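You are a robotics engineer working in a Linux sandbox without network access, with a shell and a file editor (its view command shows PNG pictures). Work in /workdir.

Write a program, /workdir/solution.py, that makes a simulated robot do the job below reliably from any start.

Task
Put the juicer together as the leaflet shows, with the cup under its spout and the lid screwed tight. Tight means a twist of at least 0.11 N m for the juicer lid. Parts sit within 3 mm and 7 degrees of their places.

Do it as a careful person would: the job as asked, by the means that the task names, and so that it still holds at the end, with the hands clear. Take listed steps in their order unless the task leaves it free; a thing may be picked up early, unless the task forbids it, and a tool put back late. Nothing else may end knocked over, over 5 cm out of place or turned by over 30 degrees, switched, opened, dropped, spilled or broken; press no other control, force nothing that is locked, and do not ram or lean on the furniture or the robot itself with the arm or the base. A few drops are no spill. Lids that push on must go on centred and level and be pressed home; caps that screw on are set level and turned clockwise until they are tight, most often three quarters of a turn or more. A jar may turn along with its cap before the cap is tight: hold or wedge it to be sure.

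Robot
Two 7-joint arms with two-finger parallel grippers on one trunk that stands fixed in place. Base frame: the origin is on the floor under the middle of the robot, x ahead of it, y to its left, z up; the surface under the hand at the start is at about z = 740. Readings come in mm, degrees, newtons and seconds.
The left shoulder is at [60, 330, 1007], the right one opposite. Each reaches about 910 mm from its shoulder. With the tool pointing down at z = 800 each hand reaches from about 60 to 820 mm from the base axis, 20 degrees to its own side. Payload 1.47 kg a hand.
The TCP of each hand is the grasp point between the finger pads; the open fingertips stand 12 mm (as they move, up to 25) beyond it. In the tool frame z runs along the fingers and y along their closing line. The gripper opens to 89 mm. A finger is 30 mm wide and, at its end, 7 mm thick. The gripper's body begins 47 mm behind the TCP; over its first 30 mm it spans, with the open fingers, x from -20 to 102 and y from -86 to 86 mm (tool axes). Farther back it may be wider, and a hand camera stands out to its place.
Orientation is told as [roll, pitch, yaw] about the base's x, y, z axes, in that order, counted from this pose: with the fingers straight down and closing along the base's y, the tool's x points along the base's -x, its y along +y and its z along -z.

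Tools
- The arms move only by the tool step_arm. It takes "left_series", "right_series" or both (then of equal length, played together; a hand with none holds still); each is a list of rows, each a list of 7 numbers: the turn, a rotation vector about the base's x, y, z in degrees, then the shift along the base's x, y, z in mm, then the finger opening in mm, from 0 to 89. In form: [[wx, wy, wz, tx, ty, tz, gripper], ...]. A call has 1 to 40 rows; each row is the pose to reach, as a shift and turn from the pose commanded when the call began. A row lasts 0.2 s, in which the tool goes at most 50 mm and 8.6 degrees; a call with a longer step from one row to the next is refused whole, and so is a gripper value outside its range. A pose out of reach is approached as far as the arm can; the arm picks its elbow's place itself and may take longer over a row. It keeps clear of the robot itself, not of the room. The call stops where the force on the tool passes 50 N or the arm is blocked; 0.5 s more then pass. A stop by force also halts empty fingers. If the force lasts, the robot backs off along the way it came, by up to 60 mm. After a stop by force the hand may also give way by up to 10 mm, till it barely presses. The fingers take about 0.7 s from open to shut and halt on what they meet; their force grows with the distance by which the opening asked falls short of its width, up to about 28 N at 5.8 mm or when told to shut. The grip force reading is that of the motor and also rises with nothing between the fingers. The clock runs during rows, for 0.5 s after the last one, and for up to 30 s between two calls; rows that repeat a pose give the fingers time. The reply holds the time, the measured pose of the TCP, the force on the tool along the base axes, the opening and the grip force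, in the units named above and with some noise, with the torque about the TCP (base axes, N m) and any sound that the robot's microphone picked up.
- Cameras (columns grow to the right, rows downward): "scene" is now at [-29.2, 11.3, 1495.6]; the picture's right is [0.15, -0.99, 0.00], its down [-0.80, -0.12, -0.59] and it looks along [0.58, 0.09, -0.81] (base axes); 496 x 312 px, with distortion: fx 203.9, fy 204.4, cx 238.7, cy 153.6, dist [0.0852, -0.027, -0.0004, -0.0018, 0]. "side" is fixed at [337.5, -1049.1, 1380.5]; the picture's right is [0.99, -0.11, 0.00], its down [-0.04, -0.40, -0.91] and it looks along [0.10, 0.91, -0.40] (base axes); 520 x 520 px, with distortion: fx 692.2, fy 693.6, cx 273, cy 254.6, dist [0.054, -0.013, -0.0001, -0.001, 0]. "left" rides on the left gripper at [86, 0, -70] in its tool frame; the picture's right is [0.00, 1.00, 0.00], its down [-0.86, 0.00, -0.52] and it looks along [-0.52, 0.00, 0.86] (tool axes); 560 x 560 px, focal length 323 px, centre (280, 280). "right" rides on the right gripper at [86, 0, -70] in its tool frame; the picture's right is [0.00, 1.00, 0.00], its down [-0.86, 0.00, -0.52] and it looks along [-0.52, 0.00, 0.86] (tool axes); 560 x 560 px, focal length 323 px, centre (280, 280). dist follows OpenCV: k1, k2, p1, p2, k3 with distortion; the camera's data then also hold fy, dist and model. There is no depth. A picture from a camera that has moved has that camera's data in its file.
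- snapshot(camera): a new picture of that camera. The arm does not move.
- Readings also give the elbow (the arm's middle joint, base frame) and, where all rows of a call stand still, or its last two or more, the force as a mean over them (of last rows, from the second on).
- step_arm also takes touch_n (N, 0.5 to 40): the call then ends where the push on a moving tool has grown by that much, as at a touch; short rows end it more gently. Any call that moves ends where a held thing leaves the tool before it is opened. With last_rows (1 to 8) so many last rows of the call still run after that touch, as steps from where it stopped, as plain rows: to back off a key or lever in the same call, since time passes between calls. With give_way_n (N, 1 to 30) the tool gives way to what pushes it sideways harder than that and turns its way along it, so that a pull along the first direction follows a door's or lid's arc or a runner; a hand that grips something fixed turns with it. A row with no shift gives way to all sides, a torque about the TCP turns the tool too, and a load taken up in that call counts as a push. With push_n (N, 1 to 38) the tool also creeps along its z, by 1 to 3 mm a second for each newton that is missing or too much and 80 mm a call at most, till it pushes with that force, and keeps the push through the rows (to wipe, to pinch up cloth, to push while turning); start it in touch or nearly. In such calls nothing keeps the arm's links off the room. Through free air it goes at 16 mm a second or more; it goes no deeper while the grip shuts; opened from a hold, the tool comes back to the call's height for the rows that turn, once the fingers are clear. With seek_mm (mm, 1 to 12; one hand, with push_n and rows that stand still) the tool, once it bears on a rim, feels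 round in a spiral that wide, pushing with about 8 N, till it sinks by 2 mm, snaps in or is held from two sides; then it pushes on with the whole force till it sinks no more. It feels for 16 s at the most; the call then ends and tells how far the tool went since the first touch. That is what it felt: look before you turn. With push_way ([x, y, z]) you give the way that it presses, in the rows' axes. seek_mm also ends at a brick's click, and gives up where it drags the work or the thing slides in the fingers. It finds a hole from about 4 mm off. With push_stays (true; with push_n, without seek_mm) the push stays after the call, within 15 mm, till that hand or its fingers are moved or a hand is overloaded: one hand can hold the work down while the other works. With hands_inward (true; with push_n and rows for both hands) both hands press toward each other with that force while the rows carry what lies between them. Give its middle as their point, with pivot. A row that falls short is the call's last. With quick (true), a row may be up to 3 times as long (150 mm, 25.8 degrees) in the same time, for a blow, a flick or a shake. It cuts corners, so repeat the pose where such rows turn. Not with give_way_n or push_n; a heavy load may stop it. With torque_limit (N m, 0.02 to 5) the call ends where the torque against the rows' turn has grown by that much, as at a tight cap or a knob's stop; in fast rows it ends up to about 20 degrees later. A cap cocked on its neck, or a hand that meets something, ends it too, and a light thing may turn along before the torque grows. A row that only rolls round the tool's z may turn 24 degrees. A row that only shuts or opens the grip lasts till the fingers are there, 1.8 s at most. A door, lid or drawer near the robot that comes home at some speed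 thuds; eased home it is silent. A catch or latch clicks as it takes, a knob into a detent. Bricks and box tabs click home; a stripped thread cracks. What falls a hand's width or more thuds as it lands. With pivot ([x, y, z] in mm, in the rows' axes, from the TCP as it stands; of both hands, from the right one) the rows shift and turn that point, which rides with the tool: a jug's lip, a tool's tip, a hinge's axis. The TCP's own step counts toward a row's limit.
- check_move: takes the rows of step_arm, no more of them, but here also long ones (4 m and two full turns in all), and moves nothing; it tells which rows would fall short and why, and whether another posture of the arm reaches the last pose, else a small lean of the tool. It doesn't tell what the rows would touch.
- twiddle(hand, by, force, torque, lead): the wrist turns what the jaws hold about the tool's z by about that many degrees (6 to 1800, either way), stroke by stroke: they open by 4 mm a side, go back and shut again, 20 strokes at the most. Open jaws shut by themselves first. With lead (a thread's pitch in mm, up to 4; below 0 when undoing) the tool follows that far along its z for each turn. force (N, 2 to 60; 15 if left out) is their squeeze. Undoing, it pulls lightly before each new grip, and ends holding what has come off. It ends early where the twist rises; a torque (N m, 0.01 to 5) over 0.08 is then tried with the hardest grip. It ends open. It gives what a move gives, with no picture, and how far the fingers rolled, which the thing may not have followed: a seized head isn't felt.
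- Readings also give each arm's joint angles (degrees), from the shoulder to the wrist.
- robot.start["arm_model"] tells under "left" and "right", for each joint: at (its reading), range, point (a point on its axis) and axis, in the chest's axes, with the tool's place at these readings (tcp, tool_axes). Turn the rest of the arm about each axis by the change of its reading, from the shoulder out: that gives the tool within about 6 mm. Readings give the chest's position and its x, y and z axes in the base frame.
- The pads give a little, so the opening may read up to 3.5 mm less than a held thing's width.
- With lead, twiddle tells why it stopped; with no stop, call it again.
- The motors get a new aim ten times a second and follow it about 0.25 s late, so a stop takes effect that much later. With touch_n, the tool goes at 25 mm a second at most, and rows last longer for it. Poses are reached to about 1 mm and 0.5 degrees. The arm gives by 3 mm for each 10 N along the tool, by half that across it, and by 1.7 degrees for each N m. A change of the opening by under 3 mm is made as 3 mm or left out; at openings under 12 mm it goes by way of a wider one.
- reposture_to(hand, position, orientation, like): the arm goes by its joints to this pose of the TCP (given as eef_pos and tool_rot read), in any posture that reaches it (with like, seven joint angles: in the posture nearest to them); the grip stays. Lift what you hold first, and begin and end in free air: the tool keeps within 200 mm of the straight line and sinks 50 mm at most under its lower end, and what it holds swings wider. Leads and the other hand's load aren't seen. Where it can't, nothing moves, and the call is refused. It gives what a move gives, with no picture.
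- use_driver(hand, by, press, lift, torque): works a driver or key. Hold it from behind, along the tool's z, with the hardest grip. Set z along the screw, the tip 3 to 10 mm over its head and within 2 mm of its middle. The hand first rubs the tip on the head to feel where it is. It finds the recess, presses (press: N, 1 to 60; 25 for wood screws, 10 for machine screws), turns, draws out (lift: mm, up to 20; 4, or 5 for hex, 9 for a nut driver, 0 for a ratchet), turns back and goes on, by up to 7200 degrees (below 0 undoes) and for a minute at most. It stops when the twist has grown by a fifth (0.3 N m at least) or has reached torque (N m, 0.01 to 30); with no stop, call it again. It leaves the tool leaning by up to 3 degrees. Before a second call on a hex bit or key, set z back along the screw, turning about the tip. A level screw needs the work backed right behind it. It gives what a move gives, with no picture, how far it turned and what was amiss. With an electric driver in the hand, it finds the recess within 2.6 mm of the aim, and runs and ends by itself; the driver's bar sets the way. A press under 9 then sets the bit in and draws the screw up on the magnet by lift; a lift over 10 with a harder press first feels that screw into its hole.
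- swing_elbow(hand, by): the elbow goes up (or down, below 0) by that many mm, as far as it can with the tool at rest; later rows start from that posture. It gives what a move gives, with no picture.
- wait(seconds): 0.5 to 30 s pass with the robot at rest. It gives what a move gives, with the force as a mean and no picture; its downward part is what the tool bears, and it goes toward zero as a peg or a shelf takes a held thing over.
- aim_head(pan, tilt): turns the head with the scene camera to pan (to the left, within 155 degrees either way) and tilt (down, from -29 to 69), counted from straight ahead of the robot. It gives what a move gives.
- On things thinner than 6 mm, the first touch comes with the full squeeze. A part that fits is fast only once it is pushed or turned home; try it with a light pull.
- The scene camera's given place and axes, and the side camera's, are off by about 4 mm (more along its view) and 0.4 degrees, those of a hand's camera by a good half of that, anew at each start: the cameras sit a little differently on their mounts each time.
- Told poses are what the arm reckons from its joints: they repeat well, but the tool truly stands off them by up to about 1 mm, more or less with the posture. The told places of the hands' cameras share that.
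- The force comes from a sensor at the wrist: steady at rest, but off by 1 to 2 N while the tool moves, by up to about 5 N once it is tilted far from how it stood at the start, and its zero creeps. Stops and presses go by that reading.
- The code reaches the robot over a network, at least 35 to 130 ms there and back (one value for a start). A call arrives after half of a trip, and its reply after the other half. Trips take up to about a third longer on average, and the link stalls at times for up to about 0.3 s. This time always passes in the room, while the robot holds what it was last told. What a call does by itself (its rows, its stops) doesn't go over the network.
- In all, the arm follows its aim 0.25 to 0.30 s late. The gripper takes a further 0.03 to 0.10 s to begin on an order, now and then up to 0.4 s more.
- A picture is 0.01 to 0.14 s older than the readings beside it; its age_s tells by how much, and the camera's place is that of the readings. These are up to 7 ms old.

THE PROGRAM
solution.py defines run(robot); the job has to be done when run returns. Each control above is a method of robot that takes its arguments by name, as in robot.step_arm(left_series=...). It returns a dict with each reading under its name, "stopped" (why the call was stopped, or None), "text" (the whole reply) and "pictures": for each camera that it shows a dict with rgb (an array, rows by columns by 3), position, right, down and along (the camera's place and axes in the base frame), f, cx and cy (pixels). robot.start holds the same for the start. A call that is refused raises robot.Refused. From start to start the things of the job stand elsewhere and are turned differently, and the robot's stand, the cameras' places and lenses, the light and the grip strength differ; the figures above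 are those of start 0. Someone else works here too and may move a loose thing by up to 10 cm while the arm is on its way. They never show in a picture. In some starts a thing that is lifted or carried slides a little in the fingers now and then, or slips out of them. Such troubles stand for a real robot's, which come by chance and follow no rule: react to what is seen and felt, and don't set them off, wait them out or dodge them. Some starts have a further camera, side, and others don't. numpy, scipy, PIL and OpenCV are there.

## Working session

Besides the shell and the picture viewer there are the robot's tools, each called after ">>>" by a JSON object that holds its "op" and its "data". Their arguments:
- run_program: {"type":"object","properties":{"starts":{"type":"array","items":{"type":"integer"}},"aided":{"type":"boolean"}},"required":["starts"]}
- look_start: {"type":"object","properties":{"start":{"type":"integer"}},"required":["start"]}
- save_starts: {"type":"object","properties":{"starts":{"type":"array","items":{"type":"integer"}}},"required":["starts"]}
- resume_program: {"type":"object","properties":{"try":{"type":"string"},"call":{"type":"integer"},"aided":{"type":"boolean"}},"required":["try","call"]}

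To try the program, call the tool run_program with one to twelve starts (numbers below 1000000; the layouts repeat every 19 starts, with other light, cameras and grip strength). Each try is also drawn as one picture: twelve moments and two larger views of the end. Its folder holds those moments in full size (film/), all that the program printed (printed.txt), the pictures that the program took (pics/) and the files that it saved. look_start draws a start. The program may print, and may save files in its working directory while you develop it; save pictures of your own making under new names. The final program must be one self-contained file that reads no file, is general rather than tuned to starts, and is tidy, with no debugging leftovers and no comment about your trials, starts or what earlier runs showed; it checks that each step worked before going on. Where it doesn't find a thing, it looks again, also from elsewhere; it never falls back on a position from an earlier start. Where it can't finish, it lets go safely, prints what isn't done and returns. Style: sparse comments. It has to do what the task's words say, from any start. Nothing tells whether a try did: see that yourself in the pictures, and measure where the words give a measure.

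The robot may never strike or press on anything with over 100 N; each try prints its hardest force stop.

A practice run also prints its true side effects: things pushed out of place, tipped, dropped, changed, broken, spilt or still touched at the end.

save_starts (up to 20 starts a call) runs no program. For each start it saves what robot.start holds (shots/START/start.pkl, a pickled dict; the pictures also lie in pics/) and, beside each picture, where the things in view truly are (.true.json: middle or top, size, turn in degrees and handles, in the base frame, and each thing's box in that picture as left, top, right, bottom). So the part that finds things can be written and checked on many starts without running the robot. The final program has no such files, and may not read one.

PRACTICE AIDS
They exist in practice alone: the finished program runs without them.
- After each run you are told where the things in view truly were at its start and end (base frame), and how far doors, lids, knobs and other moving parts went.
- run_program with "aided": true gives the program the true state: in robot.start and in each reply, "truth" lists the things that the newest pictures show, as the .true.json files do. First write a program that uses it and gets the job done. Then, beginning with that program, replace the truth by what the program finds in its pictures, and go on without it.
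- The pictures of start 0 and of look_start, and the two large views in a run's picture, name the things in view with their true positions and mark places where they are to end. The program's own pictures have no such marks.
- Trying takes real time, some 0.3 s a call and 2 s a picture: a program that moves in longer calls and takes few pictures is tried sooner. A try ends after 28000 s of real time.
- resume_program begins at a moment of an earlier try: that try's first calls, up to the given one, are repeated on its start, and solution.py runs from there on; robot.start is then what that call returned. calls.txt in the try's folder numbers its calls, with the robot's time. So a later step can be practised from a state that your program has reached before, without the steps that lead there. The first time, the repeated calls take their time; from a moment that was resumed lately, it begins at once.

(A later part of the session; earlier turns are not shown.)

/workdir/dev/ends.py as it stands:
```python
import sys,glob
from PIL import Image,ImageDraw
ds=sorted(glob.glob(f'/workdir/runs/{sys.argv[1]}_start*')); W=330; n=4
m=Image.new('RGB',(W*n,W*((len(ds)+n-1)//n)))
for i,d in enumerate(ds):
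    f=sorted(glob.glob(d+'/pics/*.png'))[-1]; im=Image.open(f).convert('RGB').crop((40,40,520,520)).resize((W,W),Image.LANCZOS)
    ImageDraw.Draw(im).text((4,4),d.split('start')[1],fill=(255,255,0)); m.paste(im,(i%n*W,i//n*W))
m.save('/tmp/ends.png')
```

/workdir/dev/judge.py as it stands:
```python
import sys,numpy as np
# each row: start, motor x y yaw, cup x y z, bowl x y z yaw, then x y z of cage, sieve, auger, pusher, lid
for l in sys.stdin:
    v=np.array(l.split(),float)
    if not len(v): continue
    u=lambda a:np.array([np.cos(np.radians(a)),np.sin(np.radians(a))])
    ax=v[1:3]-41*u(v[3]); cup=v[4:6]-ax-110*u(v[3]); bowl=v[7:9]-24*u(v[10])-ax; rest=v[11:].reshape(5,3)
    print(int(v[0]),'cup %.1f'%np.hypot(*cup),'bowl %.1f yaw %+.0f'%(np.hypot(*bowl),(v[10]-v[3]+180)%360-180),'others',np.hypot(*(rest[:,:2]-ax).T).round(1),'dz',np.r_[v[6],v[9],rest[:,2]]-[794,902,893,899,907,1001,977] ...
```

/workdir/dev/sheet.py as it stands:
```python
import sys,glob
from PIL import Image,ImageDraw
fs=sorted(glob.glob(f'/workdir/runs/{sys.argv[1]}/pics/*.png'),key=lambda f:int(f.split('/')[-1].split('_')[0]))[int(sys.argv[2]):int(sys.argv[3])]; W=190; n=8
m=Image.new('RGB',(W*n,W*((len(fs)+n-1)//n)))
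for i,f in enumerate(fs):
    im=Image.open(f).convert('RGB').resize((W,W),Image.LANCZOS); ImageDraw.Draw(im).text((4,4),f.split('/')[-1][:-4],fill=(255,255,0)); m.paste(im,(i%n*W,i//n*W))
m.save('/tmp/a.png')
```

```bash
cd /workdir && cp solution.py /tmp/solution_036.py && rm -rf /tmp/src_036 && cp -r src /tmp/src_036 && python dev/judge.py <<'E'
3001 344 85 97 335 153 794 346 68 902 96 348 45 893 348 44 899 348 44 907 349 45 1001 348 44 977
3002 583 166 15 650 184 794 567 162 902 14 544 157 893 544 156 899 543 156 907 545 157 1001 544 156 977
3003 566 142 -8 635 132 794 549 145 902 -10 526 148 893 526 149 899 525 148 907 526 149 1001 526 149 977
3004 390 82 -48 437 30 794 379 95 902 -48 364 112 893 363 113 899 363 113 907 362 113 1001 363 113 977
3005 534 55 1 602 56 794 517 56 902 0 493 55 893 493 55 899 493 55 907 493 57 1001 493 56 977
3006 608 -19 5 677 -13 794 591 -21 902 3 567 -21 893 567 -22 899 567 -22 907 566 -21 1001 567 -22 977
3007 560 84 15 626 102 794 544 79 902 11 520 74 893 520 74 899 520 74 907 521 74 1001 520 74 977
3008 504 57 27 565 88 794 488 50 902 26 466 39 893 467 39 899 467 39 907 466 39 1001 467 39 977
3009 459 25 177 389 29 794 475 23 902 176 498 22 893 499 22 899 500 22 907 498 21 1001 499 22 977
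3010 470 81 89 471 151 794 470 64 902 88 469 40 893 469 40 899 469 40 907 470 40 1001 469 40 977
3011 477 -92 -4 547 -96 794 461 -91 902 -7 437 -88 893 437 -88 899 437 -88 907 436 -87 1001 437 -88 977
3012 603 83 -112 578 19 794 609 99 902 -115 620 121 893 620 121 899 620 121 907 619 120 1001 619 120 977
E
python dev/ends.py 036; python dev/sheet.py 036_start3010 6 38
```

```text
3001 cup 0.8 bowl 0.5 yaw -1 others [1.2 1.  1.  0.7 1. ] dz [0. 0. 0. 0. 0. 0. 0.]
3002 cup 0.4 bowl 0.9 yaw -1 others [1.7 0.9 0.7 2.3 0.9] dz [0. 0. 0. 0. 0. 0. 0.]
3003 cup 0.8 bowl 1.5 yaw -2 others [0.7 1.4 0.5 1.4 1.4] dz [0. 0. 0. 0. 0. 0. 0.]
3004 cup 1.1 bowl 0.5 yaw +0 others [1.5 0.7 0.7 0.8 0.7] dz [0. 0. 0. 0. 0. 0. 0.]
3005 cup 1.0 bowl 1.7 yaw -1 others [0.7 0.7 0.7 2.7 1.7] dz [0. 0. 0. 0. 0. 0. 0.]
3006 cup 0.3 bowl 0.3 yaw -2 others [1.6 0.6 0.6 2.  0.6] dz [0. 0. 0. 0. 0. 0. 0.]
3007 cup 0.7 bowl 1.0 yaw -4 others [0.7 0.7 0.7 0.9 0.7] dz [0. 0. 0. 0. 0. 0. 0.]
3008 cup 0.6 bowl 1.5 yaw -1 others [1.6 0.8 0.8 1.6 0.8] dz [0. 0. 0. 0. 0. 0. 0.]
3009 cup 1.2 bowl 1.8 yaw -1 others [2.1 1.3 0.9 2.7 1.3] dz [0. 0. 0. 0. 0. 0. 0.]
3010 cup 1.0 bowl 0.1 yaw -1 others [0.3 0.3 0.3 0.7 0.3] dz [0. 0. 0. 0. 0. 0. 0.]
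3011 cup 1.4 bowl 1.5 yaw -3 others [1.5 1.5 1.5 2.1 1.5] dz [0. 0. 0. 0. 0. 0. 0.]
3012 cup 0.8 bowl 0.8 yaw -3 others [1.6 1.6 1.6 1.2 1.2] dz [0. 0. 0. 0. 0. 0. 0.]
```

View /tmp/ends.png

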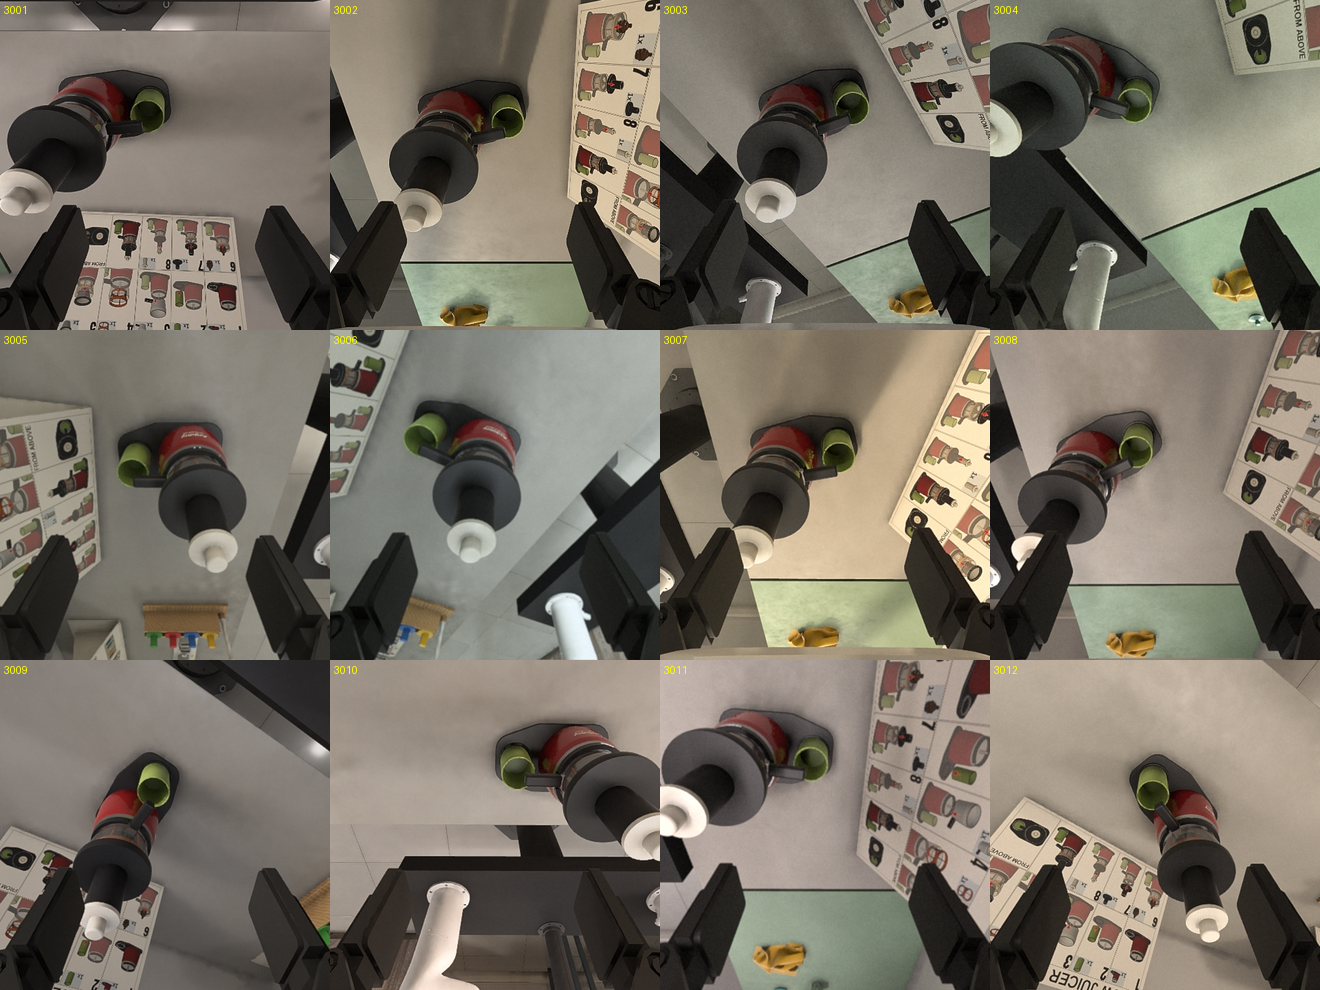

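View /tmp/a.png

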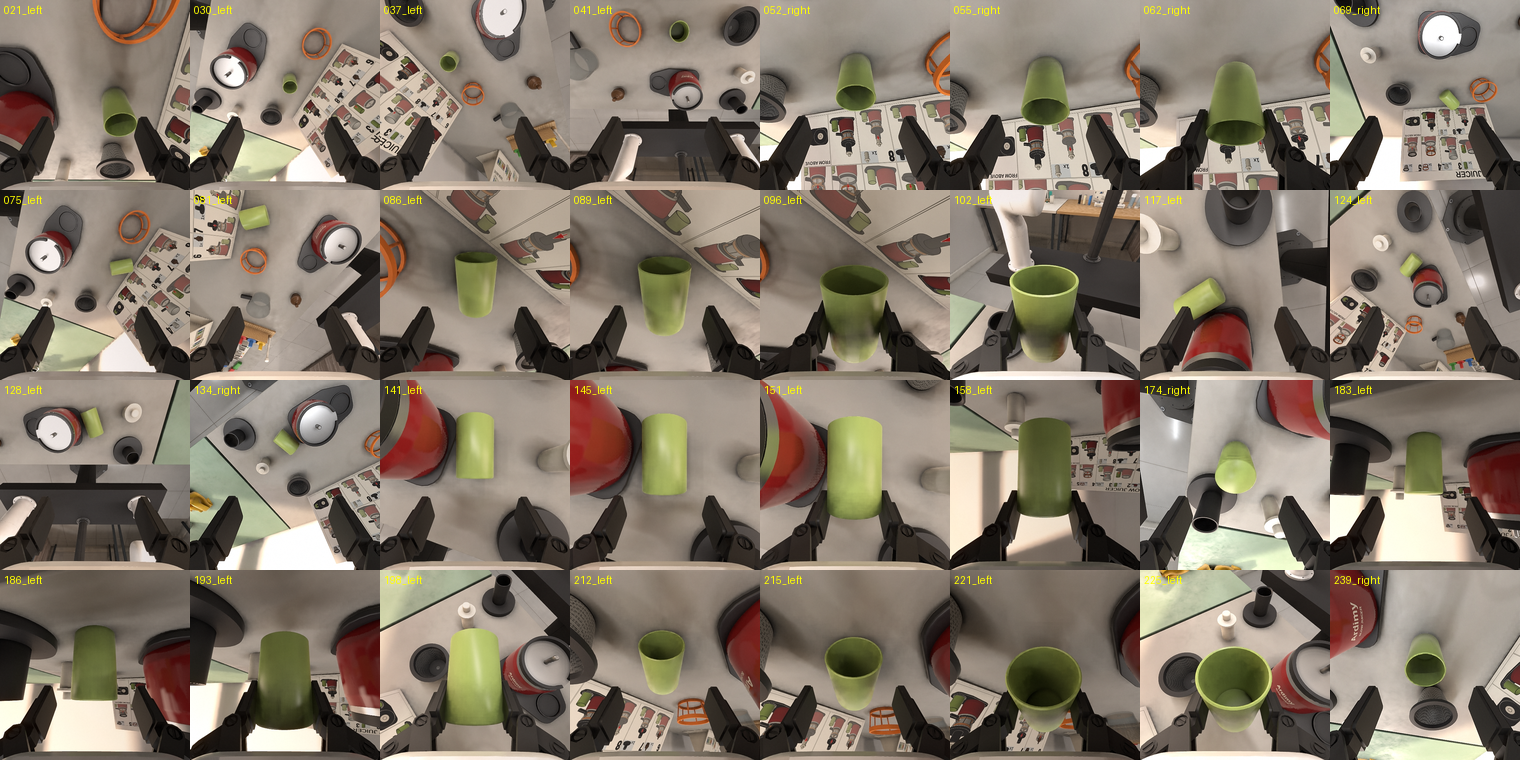

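>>> {"op": "run_program", "data": {"starts": [4001,4002,4003,4004,4005,4006,4007,4008,4009,4010,4011,4012]}}

```text
start 4001: the program ran to its end; ended at 412 s after 232 calls; force stops 0; side effects: none; picture: runs/037_start4001/film.png
truly, at the start (base frame, mm): juicer motor middle [597.0, -76.0, 816.0], turned -129.0 degrees; juice cup middle [648.0, -416.0, 782.0], turned -9.0 degrees; juicer bowl middle [515.0, 160.0, 782.0], turned -169.0 degrees; wiper cage middle [401.0, 2.0, 768.0], turned 85.0 degrees; juicer sieve middle [654.0, -294.0, 774.0], turned -116.0 degrees; juicer auger middle [440.0, 336.0, 778.0], turned -45.0 degrees; food pusher middle [534.0, -395.0, 786.0], turned -105.0 degrees; juicer lid middle [382.0, -159.0, 783.0], turned -4.0 degrees
truly, at the end (base frame, mm): juicer motor middle [597.0, -76.0, 816.0], turned -129.0 degrees; juice cup middle [554.0, -131.0, 794.0], turned 13.0 degrees; juicer bowl middle [608.0, -63.0, 902.0], turned -130.0 degrees; wiper cage middle [624.0, -44.0, 893.0], turned 55.0 degrees; juicer sieve middle [624.0, -44.0, 899.0], turned -127.0 degrees; juicer auger middle [623.0, -44.0, 907.0], turned -104.0 degrees; food pusher middle [624.0, -44.0, 1001.0], turned -143.0 degrees; juicer lid middle [623.0, -44.0, 977.0], turned 85.0 degrees; carrying handle middle [395.0, 535.0, 830.0], turned -90.0 degrees; lolly stick middle [445.0, 535.0, 809.0], turned -90.0 degrees; lolly stick middle [505.0, 535.0, 809.0], turned -90.0 degrees; lolly stick middle [565.0, 535.0, 809.0], turned -90.0 degrees; stick holder middle [520.0, 535.0, 780.0], turned -90.0 degrees; lolly stick middle [625.0, 535.0, 809.0], turned -90.0 degrees
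The juicer is assembled and its lid is tight.

start 4002: the program ran to its end; ended at 384 s after 230 calls; force stops 0; side effects: none; picture: runs/037_start4002/film.png
truly, at the start (base frame, mm): juicer motor middle [613.0, 71.0, 816.0], turned -90.0 degrees; juice cup middle [476.0, -7.0, 782.0], turned -1.0 degrees; juicer bowl middle [570.0, 315.0, 782.0], turned -136.0 degrees; wiper cage middle [373.0, 378.0, 768.0], turned -55.0 degrees; juicer sieve middle [603.0, -131.0, 774.0], turned 58.0 degrees; juicer auger middle [344.0, 95.0, 778.0], turned 178.0 degrees; food pusher middle [436.0, 170.0, 786.0], turned -10.0 degrees; juicer lid middle [422.0, -157.0, 783.0], turned -88.0 degrees
truly, at the end (base frame, mm): juicer motor middle [612.0, 71.0, 816.0], turned -90.0 degrees; juice cup middle [614.0, 2.0, 794.0], turned 0.0 degrees; juicer bowl middle [613.0, 88.0, 902.0], turned -90.0 degrees; wiper cage middle [613.0, 112.0, 893.0], turned -74.0 degrees; juicer sieve middle [613.0, 112.0, 899.0], turned 99.0 degrees; juicer auger middle [613.0, 112.0, 907.0], turned -161.0 degrees; food pusher middle [613.0, 111.0, 1001.0], turned -9.0 degrees; juicer lid middle [613.0, 112.0, 977.0], turned 13.0 degrees; carrying handle middle [345.0, 685.0, 830.0], turned -90.0 degrees; lolly stick middle [395.0, 685.0, 809.0], turned -90.0 degrees; lolly stick middle [455.0, 685.0, 809.0], turned -90.0 degrees; lolly stick middle [515.0, 685.0, 809.0], turned -90.0 degrees; napkin middle [467.0, -691.0, 757.0], its own corners [[493.0, -604.0, 741.0], [493.0, -728.0, 756.0], [501.0, -843.0, 741.0], [374.0, -628.0, 741.0]], 35% lying open; lolly stick middle [575.0, 685.0, 809.0], turned -90.0 degrees; stick holder middle [470.0, 685.0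, 780.0], turned -90.0 degrees
The juicer is assembled and its lid is tight.

start 4003: the program ran to its end; ended at 368 s after 215 calls; force stops 0; side effects: none; picture: runs/037_start4003/film.png
truly, at the start (base frame, mm): juicer motor middle [501.0, -38.0, 816.0], turned -167.0 degrees; juice cup middle [602.0, -413.0, 782.0], turned 34.0 degrees; juicer bowl middle [627.0, 241.0, 782.0], turned -171.0 degrees; wiper cage middle [407.0, 207.0, 768.0], turned 134.0 degrees; juicer sieve middle [572.0, -292.0, 774.0], turned -174.0 degrees; juicer auger middle [368.0, 346.0, 778.0], turned 100.0 degrees; food pusher middle [374.0, -343.0, 786.0], turned -133.0 degrees; juicer lid middle [370.0, -216.0, 783.0], turned -90.0 degrees
truly, at the end (base frame, mm): juicer motor middle [501.0, -37.0, 816.0], turned -168.0 degrees; juice cup middle [434.0, -51.0, 794.0], turned 76.0 degrees; juicer bowl middle [517.0, -32.0, 902.0], turned -171.0 degrees; wiper cage middle [541.0, -29.0, 893.0], turned 114.0 degrees; juicer sieve middle [541.0, -28.0, 899.0], turned -153.0 degrees; juicer auger middle [541.0, -28.0, 907.0], turned 60.0 degrees; food pusher middle [541.0, -27.0, 1001.0], turned -100.0 degrees; juicer lid middle [541.0, -28.0, 977.0], turned 21.0 degrees; carrying handle middle [345.0, 585.0, 830.0], turned -90.0 degrees; lolly stick middle [395.0, 585.0, 809.0], turned -90.0 degrees; lolly stick middle [455.0, 585.0, 809.0], turned -90.0 degrees; lolly stick middle [515.0, 585.0, 809.0], turned -90.0 degrees; stick holder middle [470.0, 585.0, 780.0], turned -90.0 degrees; lolly stick middle [575.0, 585.0, 809.0], turned -90.0 degrees
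The juicer is assembled and its lid is tight.

start 4004: the program ran to its end; ended at 473 s after 234 calls; force stops 0; side effects: none; picture: runs/037_start4004/film.png
truly, at the start (base frame, mm): juicer motor middle [504.0, 32.0, 816.0], turned 7.0 degrees; juice cup middle [552.0, -321.0, 782.0], turned 22.0 degrees; juicer bowl middle [508.0, 422.0, 782.0], turned 82.0 degrees; wiper cage middle [406.0, 232.0, 768.0], turned 170.0 degrees; juicer sieve middle [631.0, -168.0, 774.0], turned 15.0 degrees; juicer auger middle [671.0, 40.0, 778.0], turned -175.0 degrees; food pusher middle [440.0, -124.0, 786.0], turned -99.0 degrees; juicer lid middle [419.0, -265.0, 783.0], turned 4.0 degrees
truly, at the end (base frame, mm): juicer motor middle [504.0, 31.0, 816.0], turned 6.0 degrees; juice cup middle [573.0, 39.0, 794.0], turned -92.0 degrees; juicer bowl middle [488.0, 29.0, 902.0], turned 4.0 degrees; wiper cage middle [465.0, 27.0, 893.0], turned 154.0 degrees; juicer sieve middle [464.0, 27.0, 899.0], turned 27.0 degrees; juicer auger middle [464.0, 27.0, 907.0], turned 177.0 degrees; food pusher middle [465.0, 27.0, 1001.0], turned -92.0 degrees; juicer lid middle [464.0, 27.0, 977.0], turned 117.0 degrees; carrying handle middle [395.0, 635.0, 830.0], turned -90.0 degrees; lolly stick middle [445.0, 635.0, 809.0], turned -90.0 degrees; lolly stick middle [505.0, 635.0, 809.0], turned -90.0 degrees; lolly stick middle [565.0, 635.0, 809.0], turned -90.0 degrees; stick holder middle [520.0, 635.0, 780.0], turned -90.0 degrees
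Setback: the bowl is not where it was.
The juicer is assembled and its lid is tight.

start 4005: the program ran to its end; ended at 462 s after 247 calls; force stops 0; side effects: none; picture: runs/037_start4005/film.png
truly, at the start (base frame, mm): juicer motor middle [491.0, 9.0, 816.0], turned 102.0 degrees; juice cup middle [563.0, -327.0, 782.0], turned 93.0 degrees; juicer bowl middle [489.0, 265.0, 782.0], turned 128.0 degrees; wiper cage middle [310.0, -22.0, 768.0], turned -161.0 degrees; juicer sieve middle [574.0, -196.0, 774.0], turned -82.0 degrees; juicer auger middle [273.0, 228.0, 778.0], turned -175.0 degrees; food pusher middle [458.0, -225.0, 786.0], turned -138.0 degrees; juicer lid middle [303.0, -251.0, 783.0], turned -4.0 degrees
truly, at the end (base frame, mm): juicer motor middle [492.0, 10.0, 816.0], turned 102.0 degrees; juice cup middle [477.0, 77.0, 794.0], turned 65.0 degrees; juicer bowl middle [495.0, -7.0, 902.0], turned 101.0 degrees; wiper cage middle [499.0, -31.0, 893.0], turned -147.0 degrees; juicer sieve middle [500.0, -30.0, 899.0], turned -58.0 degrees; juicer auger middle [500.0, -31.0, 907.0], turned 152.0 degrees; food pusher middle [500.0, -30.0, 1001.0], turned -116.0 degrees; juicer lid middle [499.0, -30.0, 977.0], turned 120.0 degrees; carrying handle middle [295.0, 635.0, 830.0], turned -90.0 degrees; lolly stick middle [345.0, 635.0, 809.0], turned -90.0 degrees; lolly stick middle [405.0, 635.0, 809.0], turned -90.0 degrees; lolly stick middle [465.0, 635.0, 809.0], turned -90.0 degrees; lolly stick middle [525.0, 635.0, 809.0], turned -90.0 degrees; stick holder middle [420.0, 635.0, 780.0], turned -90.0 degrees
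Setback: the cup is not where it was.
The juicer is assembled and its lid is tight.

start 4006: the program ran to its end; ended at 403 s after 228 calls; force stops 0; side effects: none; picture: runs/037_start4006/film.png
truly, at the start (base frame, mm): juicer motor middle [565.0, 17.0, 816.0], turned 101.0 degrees; juice cup middle [475.0, -158.0, 782.0], turned 174.0 degrees; juicer bowl middle [606.0, 239.0, 782.0], turned -86.0 degrees; wiper cage middle [400.0, 315.0, 768.0], turned 88.0 degrees; juicer sieve middle [595.0, -265.0, 774.0], turned 163.0 degrees; juicer auger middle [415.0, 441.0, 778.0], turned 88.0 degrees; food pusher middle [332.0, -21.0, 786.0], turned -161.0 degrees; juicer lid middle [341.0, -168.0, 783.0], turned 10.0 degrees
truly, at the end (base frame, mm): juicer motor middle [566.0, 17.0, 816.0], turned 101.0 degrees; juice cup middle [553.0, 86.0, 794.0], turned 176.0 degrees; juicer bowl middle [570.0, 0.0, 902.0], turned 99.0 degrees; wiper cage middle [574.0, -24.0, 893.0], turned 58.0 degrees; juicer sieve middle [574.0, -24.0, 899.0], turned -176.0 degrees; juicer auger middle [574.0, -24.0, 907.0], turned 40.0 degrees; food pusher middle [574.0, -23.0, 1001.0], turned -153.0 degrees; juicer lid middle [574.0, -24.0, 977.0], turned 100.0 degrees; carrying handle middle [345.0, 635.0, 830.0], turned -90.0 degrees; lolly stick middle [395.0, 635.0, 809.0], turned -90.0 degrees; lolly stick middle [455.0, 635.0, 809.0], turned -90.0 degrees; lolly stick middle [515.0, 635.0, 809.0], turned -90.0 degrees; stick holder middle [470.0, 635.0, 780.0], turned -90.0 degrees; lolly stick middle [575.0, 635.0, 809.0], turned -90.0 degrees
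Setback: the cage is not where it was.
The juicer is assembled and its lid is tight.

start 4007: the program ran to its end; ended at 499 s after 266 calls; force stops 0; side effects: none; picture: runs/037_start4007/film.png
truly, at the start (base frame, mm): juicer motor middle [611.0, 140.0, 816.0], turned -71.0 degrees; juice cup middle [454.0, -103.0, 782.0], turned 91.0 degrees; juicer bowl middle [532.0, 529.0, 782.0], turned 117.0 degrees; wiper cage middle [398.0, 207.0, 768.0], turned -61.0 degrees; juicer sieve middle [577.0, -76.0, 774.0], turned 169.0 degrees; juicer auger middle [407.0, 366.0, 778.0], turned -128.0 degrees; food pusher middle [693.0, -199.0, 786.0], turned 11.0 degrees; juicer lid middle [398.0, 52.0, 783.0], turned 83.0 degrees
truly, at the end (base frame, mm): juicer motor middle [610.0, 140.0, 816.0], turned -71.0 degrees; juice cup middle [632.0, 75.0, 794.0], turned 60.0 degrees; juicer bowl middle [605.0, 155.0, 902.0], turned -72.0 degrees; wiper cage middle [597.0, 178.0, 893.0], turned -60.0 degrees; juicer sieve middle [597.0, 178.0, 899.0], turned -160.0 degrees; juicer auger middle [597.0, 178.0, 907.0], turned -147.0 degrees; food pusher middle [598.0, 179.0, 1001.0], turned 59.0 degrees; juicer lid middle [597.0, 178.0, 977.0], turned -158.0 degrees; carrying handle middle [395.0, 735.0, 830.0], turned -90.0 degrees; lolly stick middle [445.0, 735.0, 809.0], turned -90.0 degrees; lolly stick middle [505.0, 735.0, 809.0], turned -90.0 degrees; napkin middle [517.0, -642.0, 757.0], its own corners [[543.0, -554.0, 741.0], [543.0, -679.0, 756.0], [551.0, -793.0, 741.0], [424.0, -578.0, 741.0]], 35% lying open
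Setback: the bowl slipped out of the fingers.
The juicer is assembled and its lid is tight.

start 4008: the program ran to its end; ended at 579 s after 293 calls; force stops 0; side effects: none; picture: runs/037_start4008/film.png
truly, at the start (base frame, mm): juicer motor middle [344.0, 85.0, 816.0], turned 98.0 degrees; juice cup middle [601.0, -235.0, 782.0], turned 90.0 degrees; juicer bowl middle [534.0, 249.0, 782.0], turned 75.0 degrees; wiper cage middle [341.0, 298.0, 768.0], turned -81.0 degrees; juicer sieve middle [495.0, -85.0, 774.0], turned 2.0 degrees; juicer auger middle [349.0, 445.0, 778.0], turned -22.0 degrees; food pusher middle [496.0, -213.0, 786.0], turned 11.0 degrees; juicer lid middle [278.0, -183.0, 783.0], turned 168.0 degrees
truly, at the end (base frame, mm): juicer motor middle [344.0, 85.0, 816.0], turned 97.0 degrees; juice cup middle [335.0, 152.0, 794.0], turned 90.0 degrees; juicer bowl middle [346.0, 68.0, 902.0], turned 96.0 degrees; wiper cage middle [347.0, 44.0, 893.0], turned -114.0 degrees; juicer sieve middle [348.0, 45.0, 899.0], turned 9.0 degrees; juicer auger middle [349.0, 45.0, 907.0], turned -87.0 degrees; food pusher middle [349.0, 45.0, 1001.0], turned 149.0 degrees; juicer lid middle [348.0, 45.0, 977.0], turned -81.0 degrees; carrying handle middle [295.0, 685.0, 830.0], turned -90.0 degrees; lolly stick middle [345.0, 685.0, 809.0], turned -90.0 degrees; lolly stick middle [405.0, 685.0, 809.0], turned -90.0 degrees; lolly stick middle [465.0, 685.0, 809.0], turned -90.0 degrees; lolly stick middle [525.0, 685.0, 809.0], turned -90.0 degrees; stick holder middle [420.0, 685.0, 780.0], turned -90.0 degrees; napkin middle [417.0, -692.0, 757.0], its own corners [[443.0, -604.0, 741.0], [443.0, -729.0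, 756.0], [451.0, -843.0, 741.0], [324.0, -628.0, 741.0]], 35% lying open
Setback: the sieve is not where it was.
Setback: the pusher slipped out of the fingers.
The juicer is assembled and its lid is tight.

start 4009: the program ran to its end; ended at 424 s after 228 calls; force stops 0; side effects: none; picture: runs/037_start4009/film.png
truly, at the start (base frame, mm): juicer motor middle [583.0, 166.0, 816.0], turned 15.0 degrees; juice cup middle [530.0, -259.0, 782.0], turned -52.0 degrees; juicer bowl middle [576.0, 374.0, 782.0], turned -98.0 degrees; wiper cage middle [389.0, 101.0, 768.0], turned -178.0 degrees; juicer sieve middle [640.0, -124.0, 774.0], turned -145.0 degrees; juicer auger middle [363.0, 249.0, 778.0], turned 169.0 degrees; food pusher middle [384.0, -33.0, 786.0], turned -19.0 degrees; juicer lid middle [373.0, -218.0, 783.0], turned -33.0 degrees; carrying handle middle [395.0, 685.0, 830.0], turned -90.0 degrees; lolly stick middle [445.0, 685.0, 809.0], turned -90.0 degrees; lolly stick middle [505.0, 685.0, 809.0], turned -90.0 degrees; lolly stick middle [565.0, 685.0, 809.0], turned -90.0 degrees
truly, at the end (base frame, mm): juicer motor middle [583.0, 166.0, 816.0], turned 14.0 degrees; juice cup middle [650.0, 184.0, 794.0], turned -137.0 degrees; juicer bowl middle [566.0, 161.0, 902.0], turned 14.0 degrees; wiper cage middle [543.0, 155.0, 893.0], turned -165.0 degrees; juicer sieve middle [543.0, 156.0, 899.0], turned -129.0 degrees; juicer auger middle [543.0, 155.0, 907.0], turned 173.0 degrees; food pusher middle [544.0, 155.0, 1001.0], turned 15.0 degrees; juicer lid middle [543.0, 156.0, 977.0], turned 100.0 degrees; carrying handle middle [395.0, 685.0, 830.0], turned -90.0 degrees; lolly stick middle [445.0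, 685.0, 809.0], turned -90.0 degrees; lolly stick middle [505.0, 685.0, 809.0], turned -90.0 degrees; lolly stick middle [565.0, 685.0, 809.0], turned -90.0 degrees
Setback: the sieve is not where it was.
The juicer is assembled and its lid is tight.

start 4010: the program ran to its end; ended at 522 s after 291 calls; force stops 0; side effects: none; picture: runs/037_start4010/film.png
truly, at the start (base frame, mm): juicer motor middle [566.0, 142.0, 816.0], turned -8.0 degrees; juice cup middle [786.0, -247.0, 782.0], turned 17.0 degrees; juicer bowl middle [609.0, 395.0, 782.0], turned -88.0 degrees; wiper cage middle [461.0, 365.0, 768.0], turned 162.0 degrees; juicer sieve middle [639.0, -141.0, 774.0], turned -96.0 degrees; juicer auger middle [390.0, 148.0, 778.0], turned -159.0 degrees; food pusher middle [495.0, -260.0, 786.0], turned -57.0 degrees; juicer lid middle [379.0, -105.0, 783.0], turned 61.0 degrees
truly, at the end (base frame, mm): juicer motor middle [566.0, 142.0, 816.0], turned -8.0 degrees; juice cup middle [634.0, 131.0, 794.0], turned 63.0 degrees; juicer bowl middle [549.0, 143.0, 902.0], turned -10.0 degrees; wiper cage middle [526.0, 147.0, 893.0], turned 134.0 degrees; juicer sieve middle [526.0, 147.0, 899.0], turned -55.0 degrees; juicer auger middle [525.0, 147.0, 907.0], turned -149.0 degrees; food pusher middle [526.0, 147.0, 1001.0], turned -28.0 degrees; juicer lid middle [526.0, 147.0, 977.0], turned -177.0 degrees; carrying handle middle [395.0, 685.0, 830.0], turned -90.0 degrees; lolly stick middle [445.0, 685.0, 809.0], turned -90.0 degrees; lolly stick middle [505.0, 685.0, 809.0], turned -90.0 degrees; lolly stick middle [565.0, 685.0, 809.0], turned -90.0 degrees
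Setback: the pusher slipped out of the fingers.
The juicer is assembled and its lid is tight.

start 4011: the program ran to its end; ended at 367 s after 207 calls; force stops 0; side effects: none; picture: runs/037_start4011/film.png
truly, at the start (base frame, mm): juicer motor middle [390.0, 82.0, 816.0], turned -48.0 degrees; juice cup middle [630.0, -156.0, 782.0], turned -140.0 degrees; juicer bowl middle [482.0, 289.0, 782.0], turned -7.0 degrees; wiper cage middle [309.0, 322.0, 768.0], turned 63.0 degrees; juicer sieve middle [453.0, -123.0, 774.0], turned -88.0 degrees; juicer auger middle [340.0, 440.0, 778.0], turned -86.0 degrees; food pusher middle [387.0, -249.0, 786.0], turned -158.0 degrees; juicer lid middle [308.0, -130.0, 783.0], turned 172.0 degrees
truly, at the end (base frame, mm): juicer motor middle [390.0, 82.0, 816.0], turned -48.0 degrees; juice cup middle [436.0, 31.0, 794.0], turned -168.0 degrees; juicer bowl middle [379.0, 94.0, 902.0], turned -49.0 degrees; wiper cage middle [363.0, 111.0, 893.0], turned 24.0 degrees; juicer sieve middle [363.0, 112.0, 899.0], turned -78.0 degrees; juicer auger middle [362.0, 112.0, 907.0], turned -146.0 degrees; food pusher middle [362.0, 112.0, 1001.0], turned -125.0 degrees; juicer lid middle [363.0, 112.0, 977.0], turned -77.0 degrees; carrying handle middle [295.0, 685.0, 830.0], turned -90.0 degrees; lolly stick middle [345.0, 685.0, 809.0], turned -90.0 degrees; lolly stick middle [405.0, 685.0, 809.0], turned -90.0 degrees; lolly stick middle [465.0, 685.0, 809.0], turned -90.0 degrees; lolly stick middle [525.0, 685.0, 809.0], turned -90.0 degrees; stick holder middle [420.0, 685.0, 780.0], turned -90.0 degrees; napkin middle [417.0, -691.0, 757.0], its own corners [[443.0, -604.0, 741.0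], [443.0, -728.0, 756.0], [451.0, -843.0, 741.0], [324.0, -628.0, 741.0]], 35% lying open
The juicer is assembled and its lid is tight.

start 4012: the program ran to its end; ended at 379 s after 217 calls; force stops 0; side effects: none; picture: runs/037_start4012/film.png
truly, at the start (base frame, mm): juicer motor middle [534.0, 56.0, 816.0], turned 2.0 degrees; juice cup middle [596.0, -308.0, 782.0], turned 89.0 degrees; juicer bowl middle [544.0, 294.0, 782.0], turned -62.0 degrees; wiper cage middle [326.0, 134.0, 768.0], turned -143.0 degrees; juicer sieve middle [658.0, -157.0, 774.0], turned -72.0 degrees; juicer auger middle [396.0, 384.0, 778.0], turned -170.0 degrees; food pusher middle [443.0, -322.0, 786.0], turned -90.0 degrees; juicer lid middle [425.0, -117.0, 783.0], turned -77.0 degrees
truly, at the end (base frame, mm): juicer motor middle [534.0, 56.0, 816.0], turned 1.0 degrees; juice cup middle [604.0, 58.0, 794.0], turned -30.0 degrees; juicer bowl middle [517.0, 56.0, 902.0], turned -1.0 degrees; wiper cage middle [494.0, 56.0, 893.0], turned -145.0 degrees; juicer sieve middle [493.0, 56.0, 899.0], turned -43.0 degrees; juicer auger middle [493.0, 56.0, 907.0], turned 149.0 degrees; food pusher middle [492.0, 56.0, 1001.0], turned -59.0 degrees; juicer lid middle [493.0, 56.0, 977.0], turned 31.0 degrees; carrying handle middle [345.0, 635.0, 830.0], turned -90.0 degrees; lolly stick middle [395.0, 635.0, 809.0], turned -90.0 degrees; lolly stick middle [455.0, 635.0, 809.0], turned -90.0 degrees; lolly stick middle [515.0, 635.0, 809.0], turned -90.0 degrees; stick holder middle [470.0, 635.0, 780.0], turned -90.0 degrees; lolly stick middle [575.0, 635.0, 809.0], turned -90.0 degrees
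The juicer is assembled and its lid is tight.
```

```bash
cd /workdir && python dev/judge.py <<'E'
4001 597 -76 -129 554 -131 794 608 -63 902 -130 624 -44 893 624 -44 899 623 -44 907 624 -44 1001 623 -44 977
4002 612 71 -90 614 2 794 613 88 902 -90 613 112 893 613 112 899 613 112 907 613 111 1001 613 112 977
4003 501 -37 -168 434 -51 794 517 -32 902 -171 541 -29 893 541 -28 899 541 -28 907 541 -27 1001 541 -28 977
4004 504 31 6 573 39 794 488 29 902 4 465 27 893 464 27 899 464 27 907 465 27 1001 464 27 977
4005 492 10 102 477 77 794 495 -7 902 101 499 -31 893 500 -30 899 500 -31 907 500 -30 1001 499 -30 977
4006 566 17 101 553 86 794 570 0 902 99 574 -24 893 574 -24 899 574 -24 907 574 -23 1001 574 -24 977
4007 610 140 -71 632 75 794 605 155 902 -72 597 178 893 597 178 899 597 178 907 598 179 1001 597 178 977
4008 344 85 97 335 152 794 346 68 902 96 347 44 893 348 45 899 349 45 907 349 45 1001 348 45 977
4009 583 166 14 650 184 794 566 161 902 14 543 155 893 543 156 899 543 155 907 544 155 1001 543 156 977
4010 566 142 -8 634 131 794 549 143 902 -10 526 147 893 526 147 899 525 147 907 526 147 1001 526 147 977
4011 390 82 -48 436 31 794 379 94 902 -49 363 111 893 363 112 899 362 112 907 362 112 1001 363 112 977
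4012 534 56 1 604 58 794 517 56 902 -1 494 56 893 493 56 899 493 56 907 492 56 1001 493 56 977
E
python dev/ends.py 037; cmp solution.py runs/037_start4001/solution.py && echo same; grep -c . solution.py; grep -n "#" solution.py | grep -v -- "----" | cut -c1-140; grep -n "print(" solution.py; grep -l -E "twiddle" runs/03[67]*/calls.txt | wc -l; grep -h -i -E "twist|torque" runs/030_start11/log.txt | cut -c1-420 | head -3
```

```text
4001 cup 1.4 bowl 0.8 yaw -1 others [1.2 1.2 0.2 1.2 0.2] dz [0. 0. 0. 0. 0. 0. 0.]
4002 cup 2.0 bowl 1.0 yaw +0 others [1.  1.  1.  1.4 1. ] dz [0. 0. 0. 0. 0. 0. 0.]
4003 cup 0.6 bowl 0.5 yaw -3 others [0.5 0.5 0.5 1.5 0.5] dz [0. 0. 0. 0. 0. 0. 0.]
4004 cup 0.9 bowl 1.0 yaw -2 others [1.8 0.8 0.8 1.8 0.8] dz [0. 0. 0. 0. 0. 0. 0.]
4005 cup 0.8 bowl 1.0 yaw -1 others [1.8 0.5 1.  0.5 1.5] dz [0. 0. 0. 0. 0. 0. 0.]
4006 cup 1.3 bowl 0.5 yaw -2 others [0.8 0.8 0.8 0.3 0.8] dz [0. 0. 0. 0. 0. 0. 0.]
4007 cup 0.5 bowl 1.3 yaw -1 others [0.8 0.8 0.8 1.4 0.8] dz [0. 0. 0. 0. 0. 0. 0.]
4008 cup 1.6 bowl 0.5 yaw -1 others [2.  1.2 0.7 0.7 1.2] dz [0. 0. 0. 0. 0. 0. 0.]
4009 cup 1.3 bowl 1.0 yaw +0 others [1.1 0.2 1.1 1.3 0.2] dz [0. 0. 0. 0. 0. 0. 0.]
4010 cup 1.4 bowl 0.5 yaw -2 others [0.9 0.9 0.8 0.9 0.9] dz [0. 0. 0. 0. 0. 0. 0.]
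4011 cup 0.3 bowl 0.8 yaw -1 others [1.5 0.6 0.7 0.7 0.6] dz [0. 0. 0. 0. 0. 0. 0.]
4012 cup 1.3 bowl 1.1 yaw -2 others [1.2 0.7 0.7 1.2 0.7] dz [0. 0. 0. 0. 0. 0. 0.]
same
1244
136:# A shape gives the edges that show from an eye in its own frame, as points and their tangents.
263:    tips: float                 # height of the holding fingertips over the part's foot
264:    ready: float                # openings: on the way in, as asked to hold, as read when holding
267:    offset: float = 0.0         # of the TCP from the part's axis, along the closing line
268:    tilts: tuple = (0,)         # of the tool against the part's axis
269:    slack: float = 0.0          # the lean at which the part is let go, to right itself
270:    roll: float = 0.0           # of the closing line toward the part's axis
271:    aside: float = 0.0          # of tilted fingers, along their width and away from the axis
282:    marks: tuple                # the rings that show best from above
283:    patch: tuple                # inner radius, outer radius and height of an evenly coloured area
284:    colours: list               # as that area shows against the table: brightness, red to green, green to blue
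285:    seat: tuple = (0, 0, 0)     # its foot's place in the motor's frame
286:    sunk: float = 0.0           # how much of it is hidden there
287:    leeway: tuple = (4.5, 4.5)  # how far off it may seem there, sideways and in height
288:    rests: tuple = ()           # the leans at which it lies when it has fallen over
290:    waist: Grip = None          # across its body, for when it lies on the table
291:    key: Slab = None            # what shows which way it is turned
379:# An auger that falls into the sieve can stay with its foot on the drive and its shaft on the rim.
419:    support: float              # the share of the edge points in view that lie on an edge
420:    count: int                  # edge points in view
688:UPPER_ARM, FOREARM = np.array([293.0, 52.5]), np.array([342.5, 77.5])      # along the link, and across it
986:    tool: np.ndarray            # the tool's pose in the part's frame
1325:            print(f"The {part.name} sits {length(miss):.1f} mm and {askew:.0f} degrees off.")
1495:                    print(f"The {part.name} is not to be seen.")
1501:                print(f"Setback: {trouble}.")
1545:            print(f"Stopped: {trouble}.")
1547:    print(f"Not in place: {', '.join(missing)}." if missing else "The juicer is assembled and its lid is tight.")
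24
[323 642s]     twiddle r [ 623.7  -46.3 1013. ] F [-0.5, 0.3, -0.1] j [ 35.  35. -14.  61.   8.  85.  99.] ['fingers rolled: 244.0', 'strokes: 4', 'stopped: the twist at the wrist rose to the torque asked for']
```

View /tmp/ends.png

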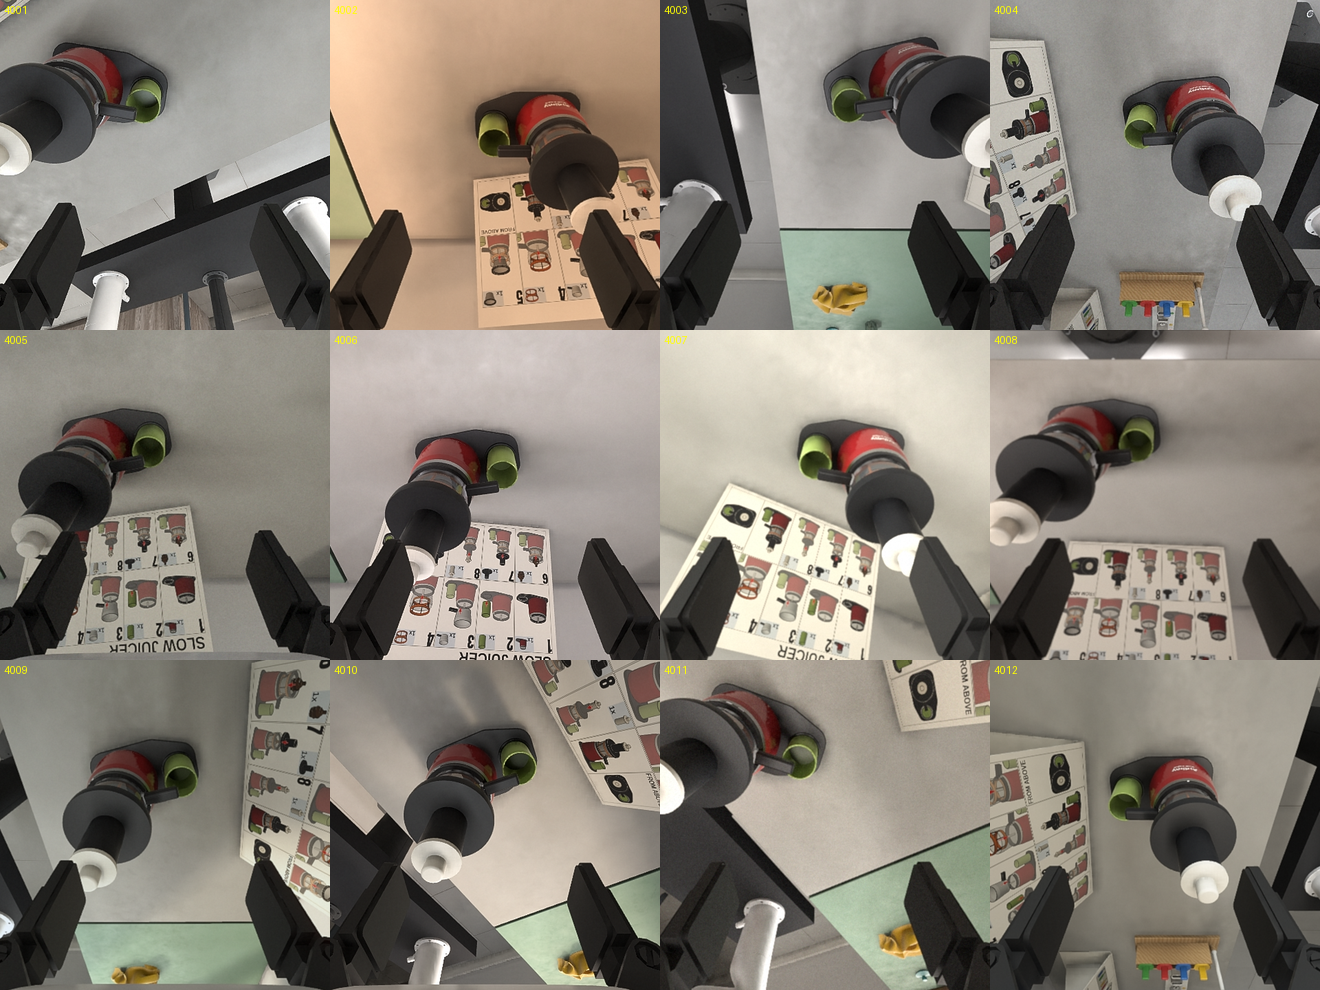

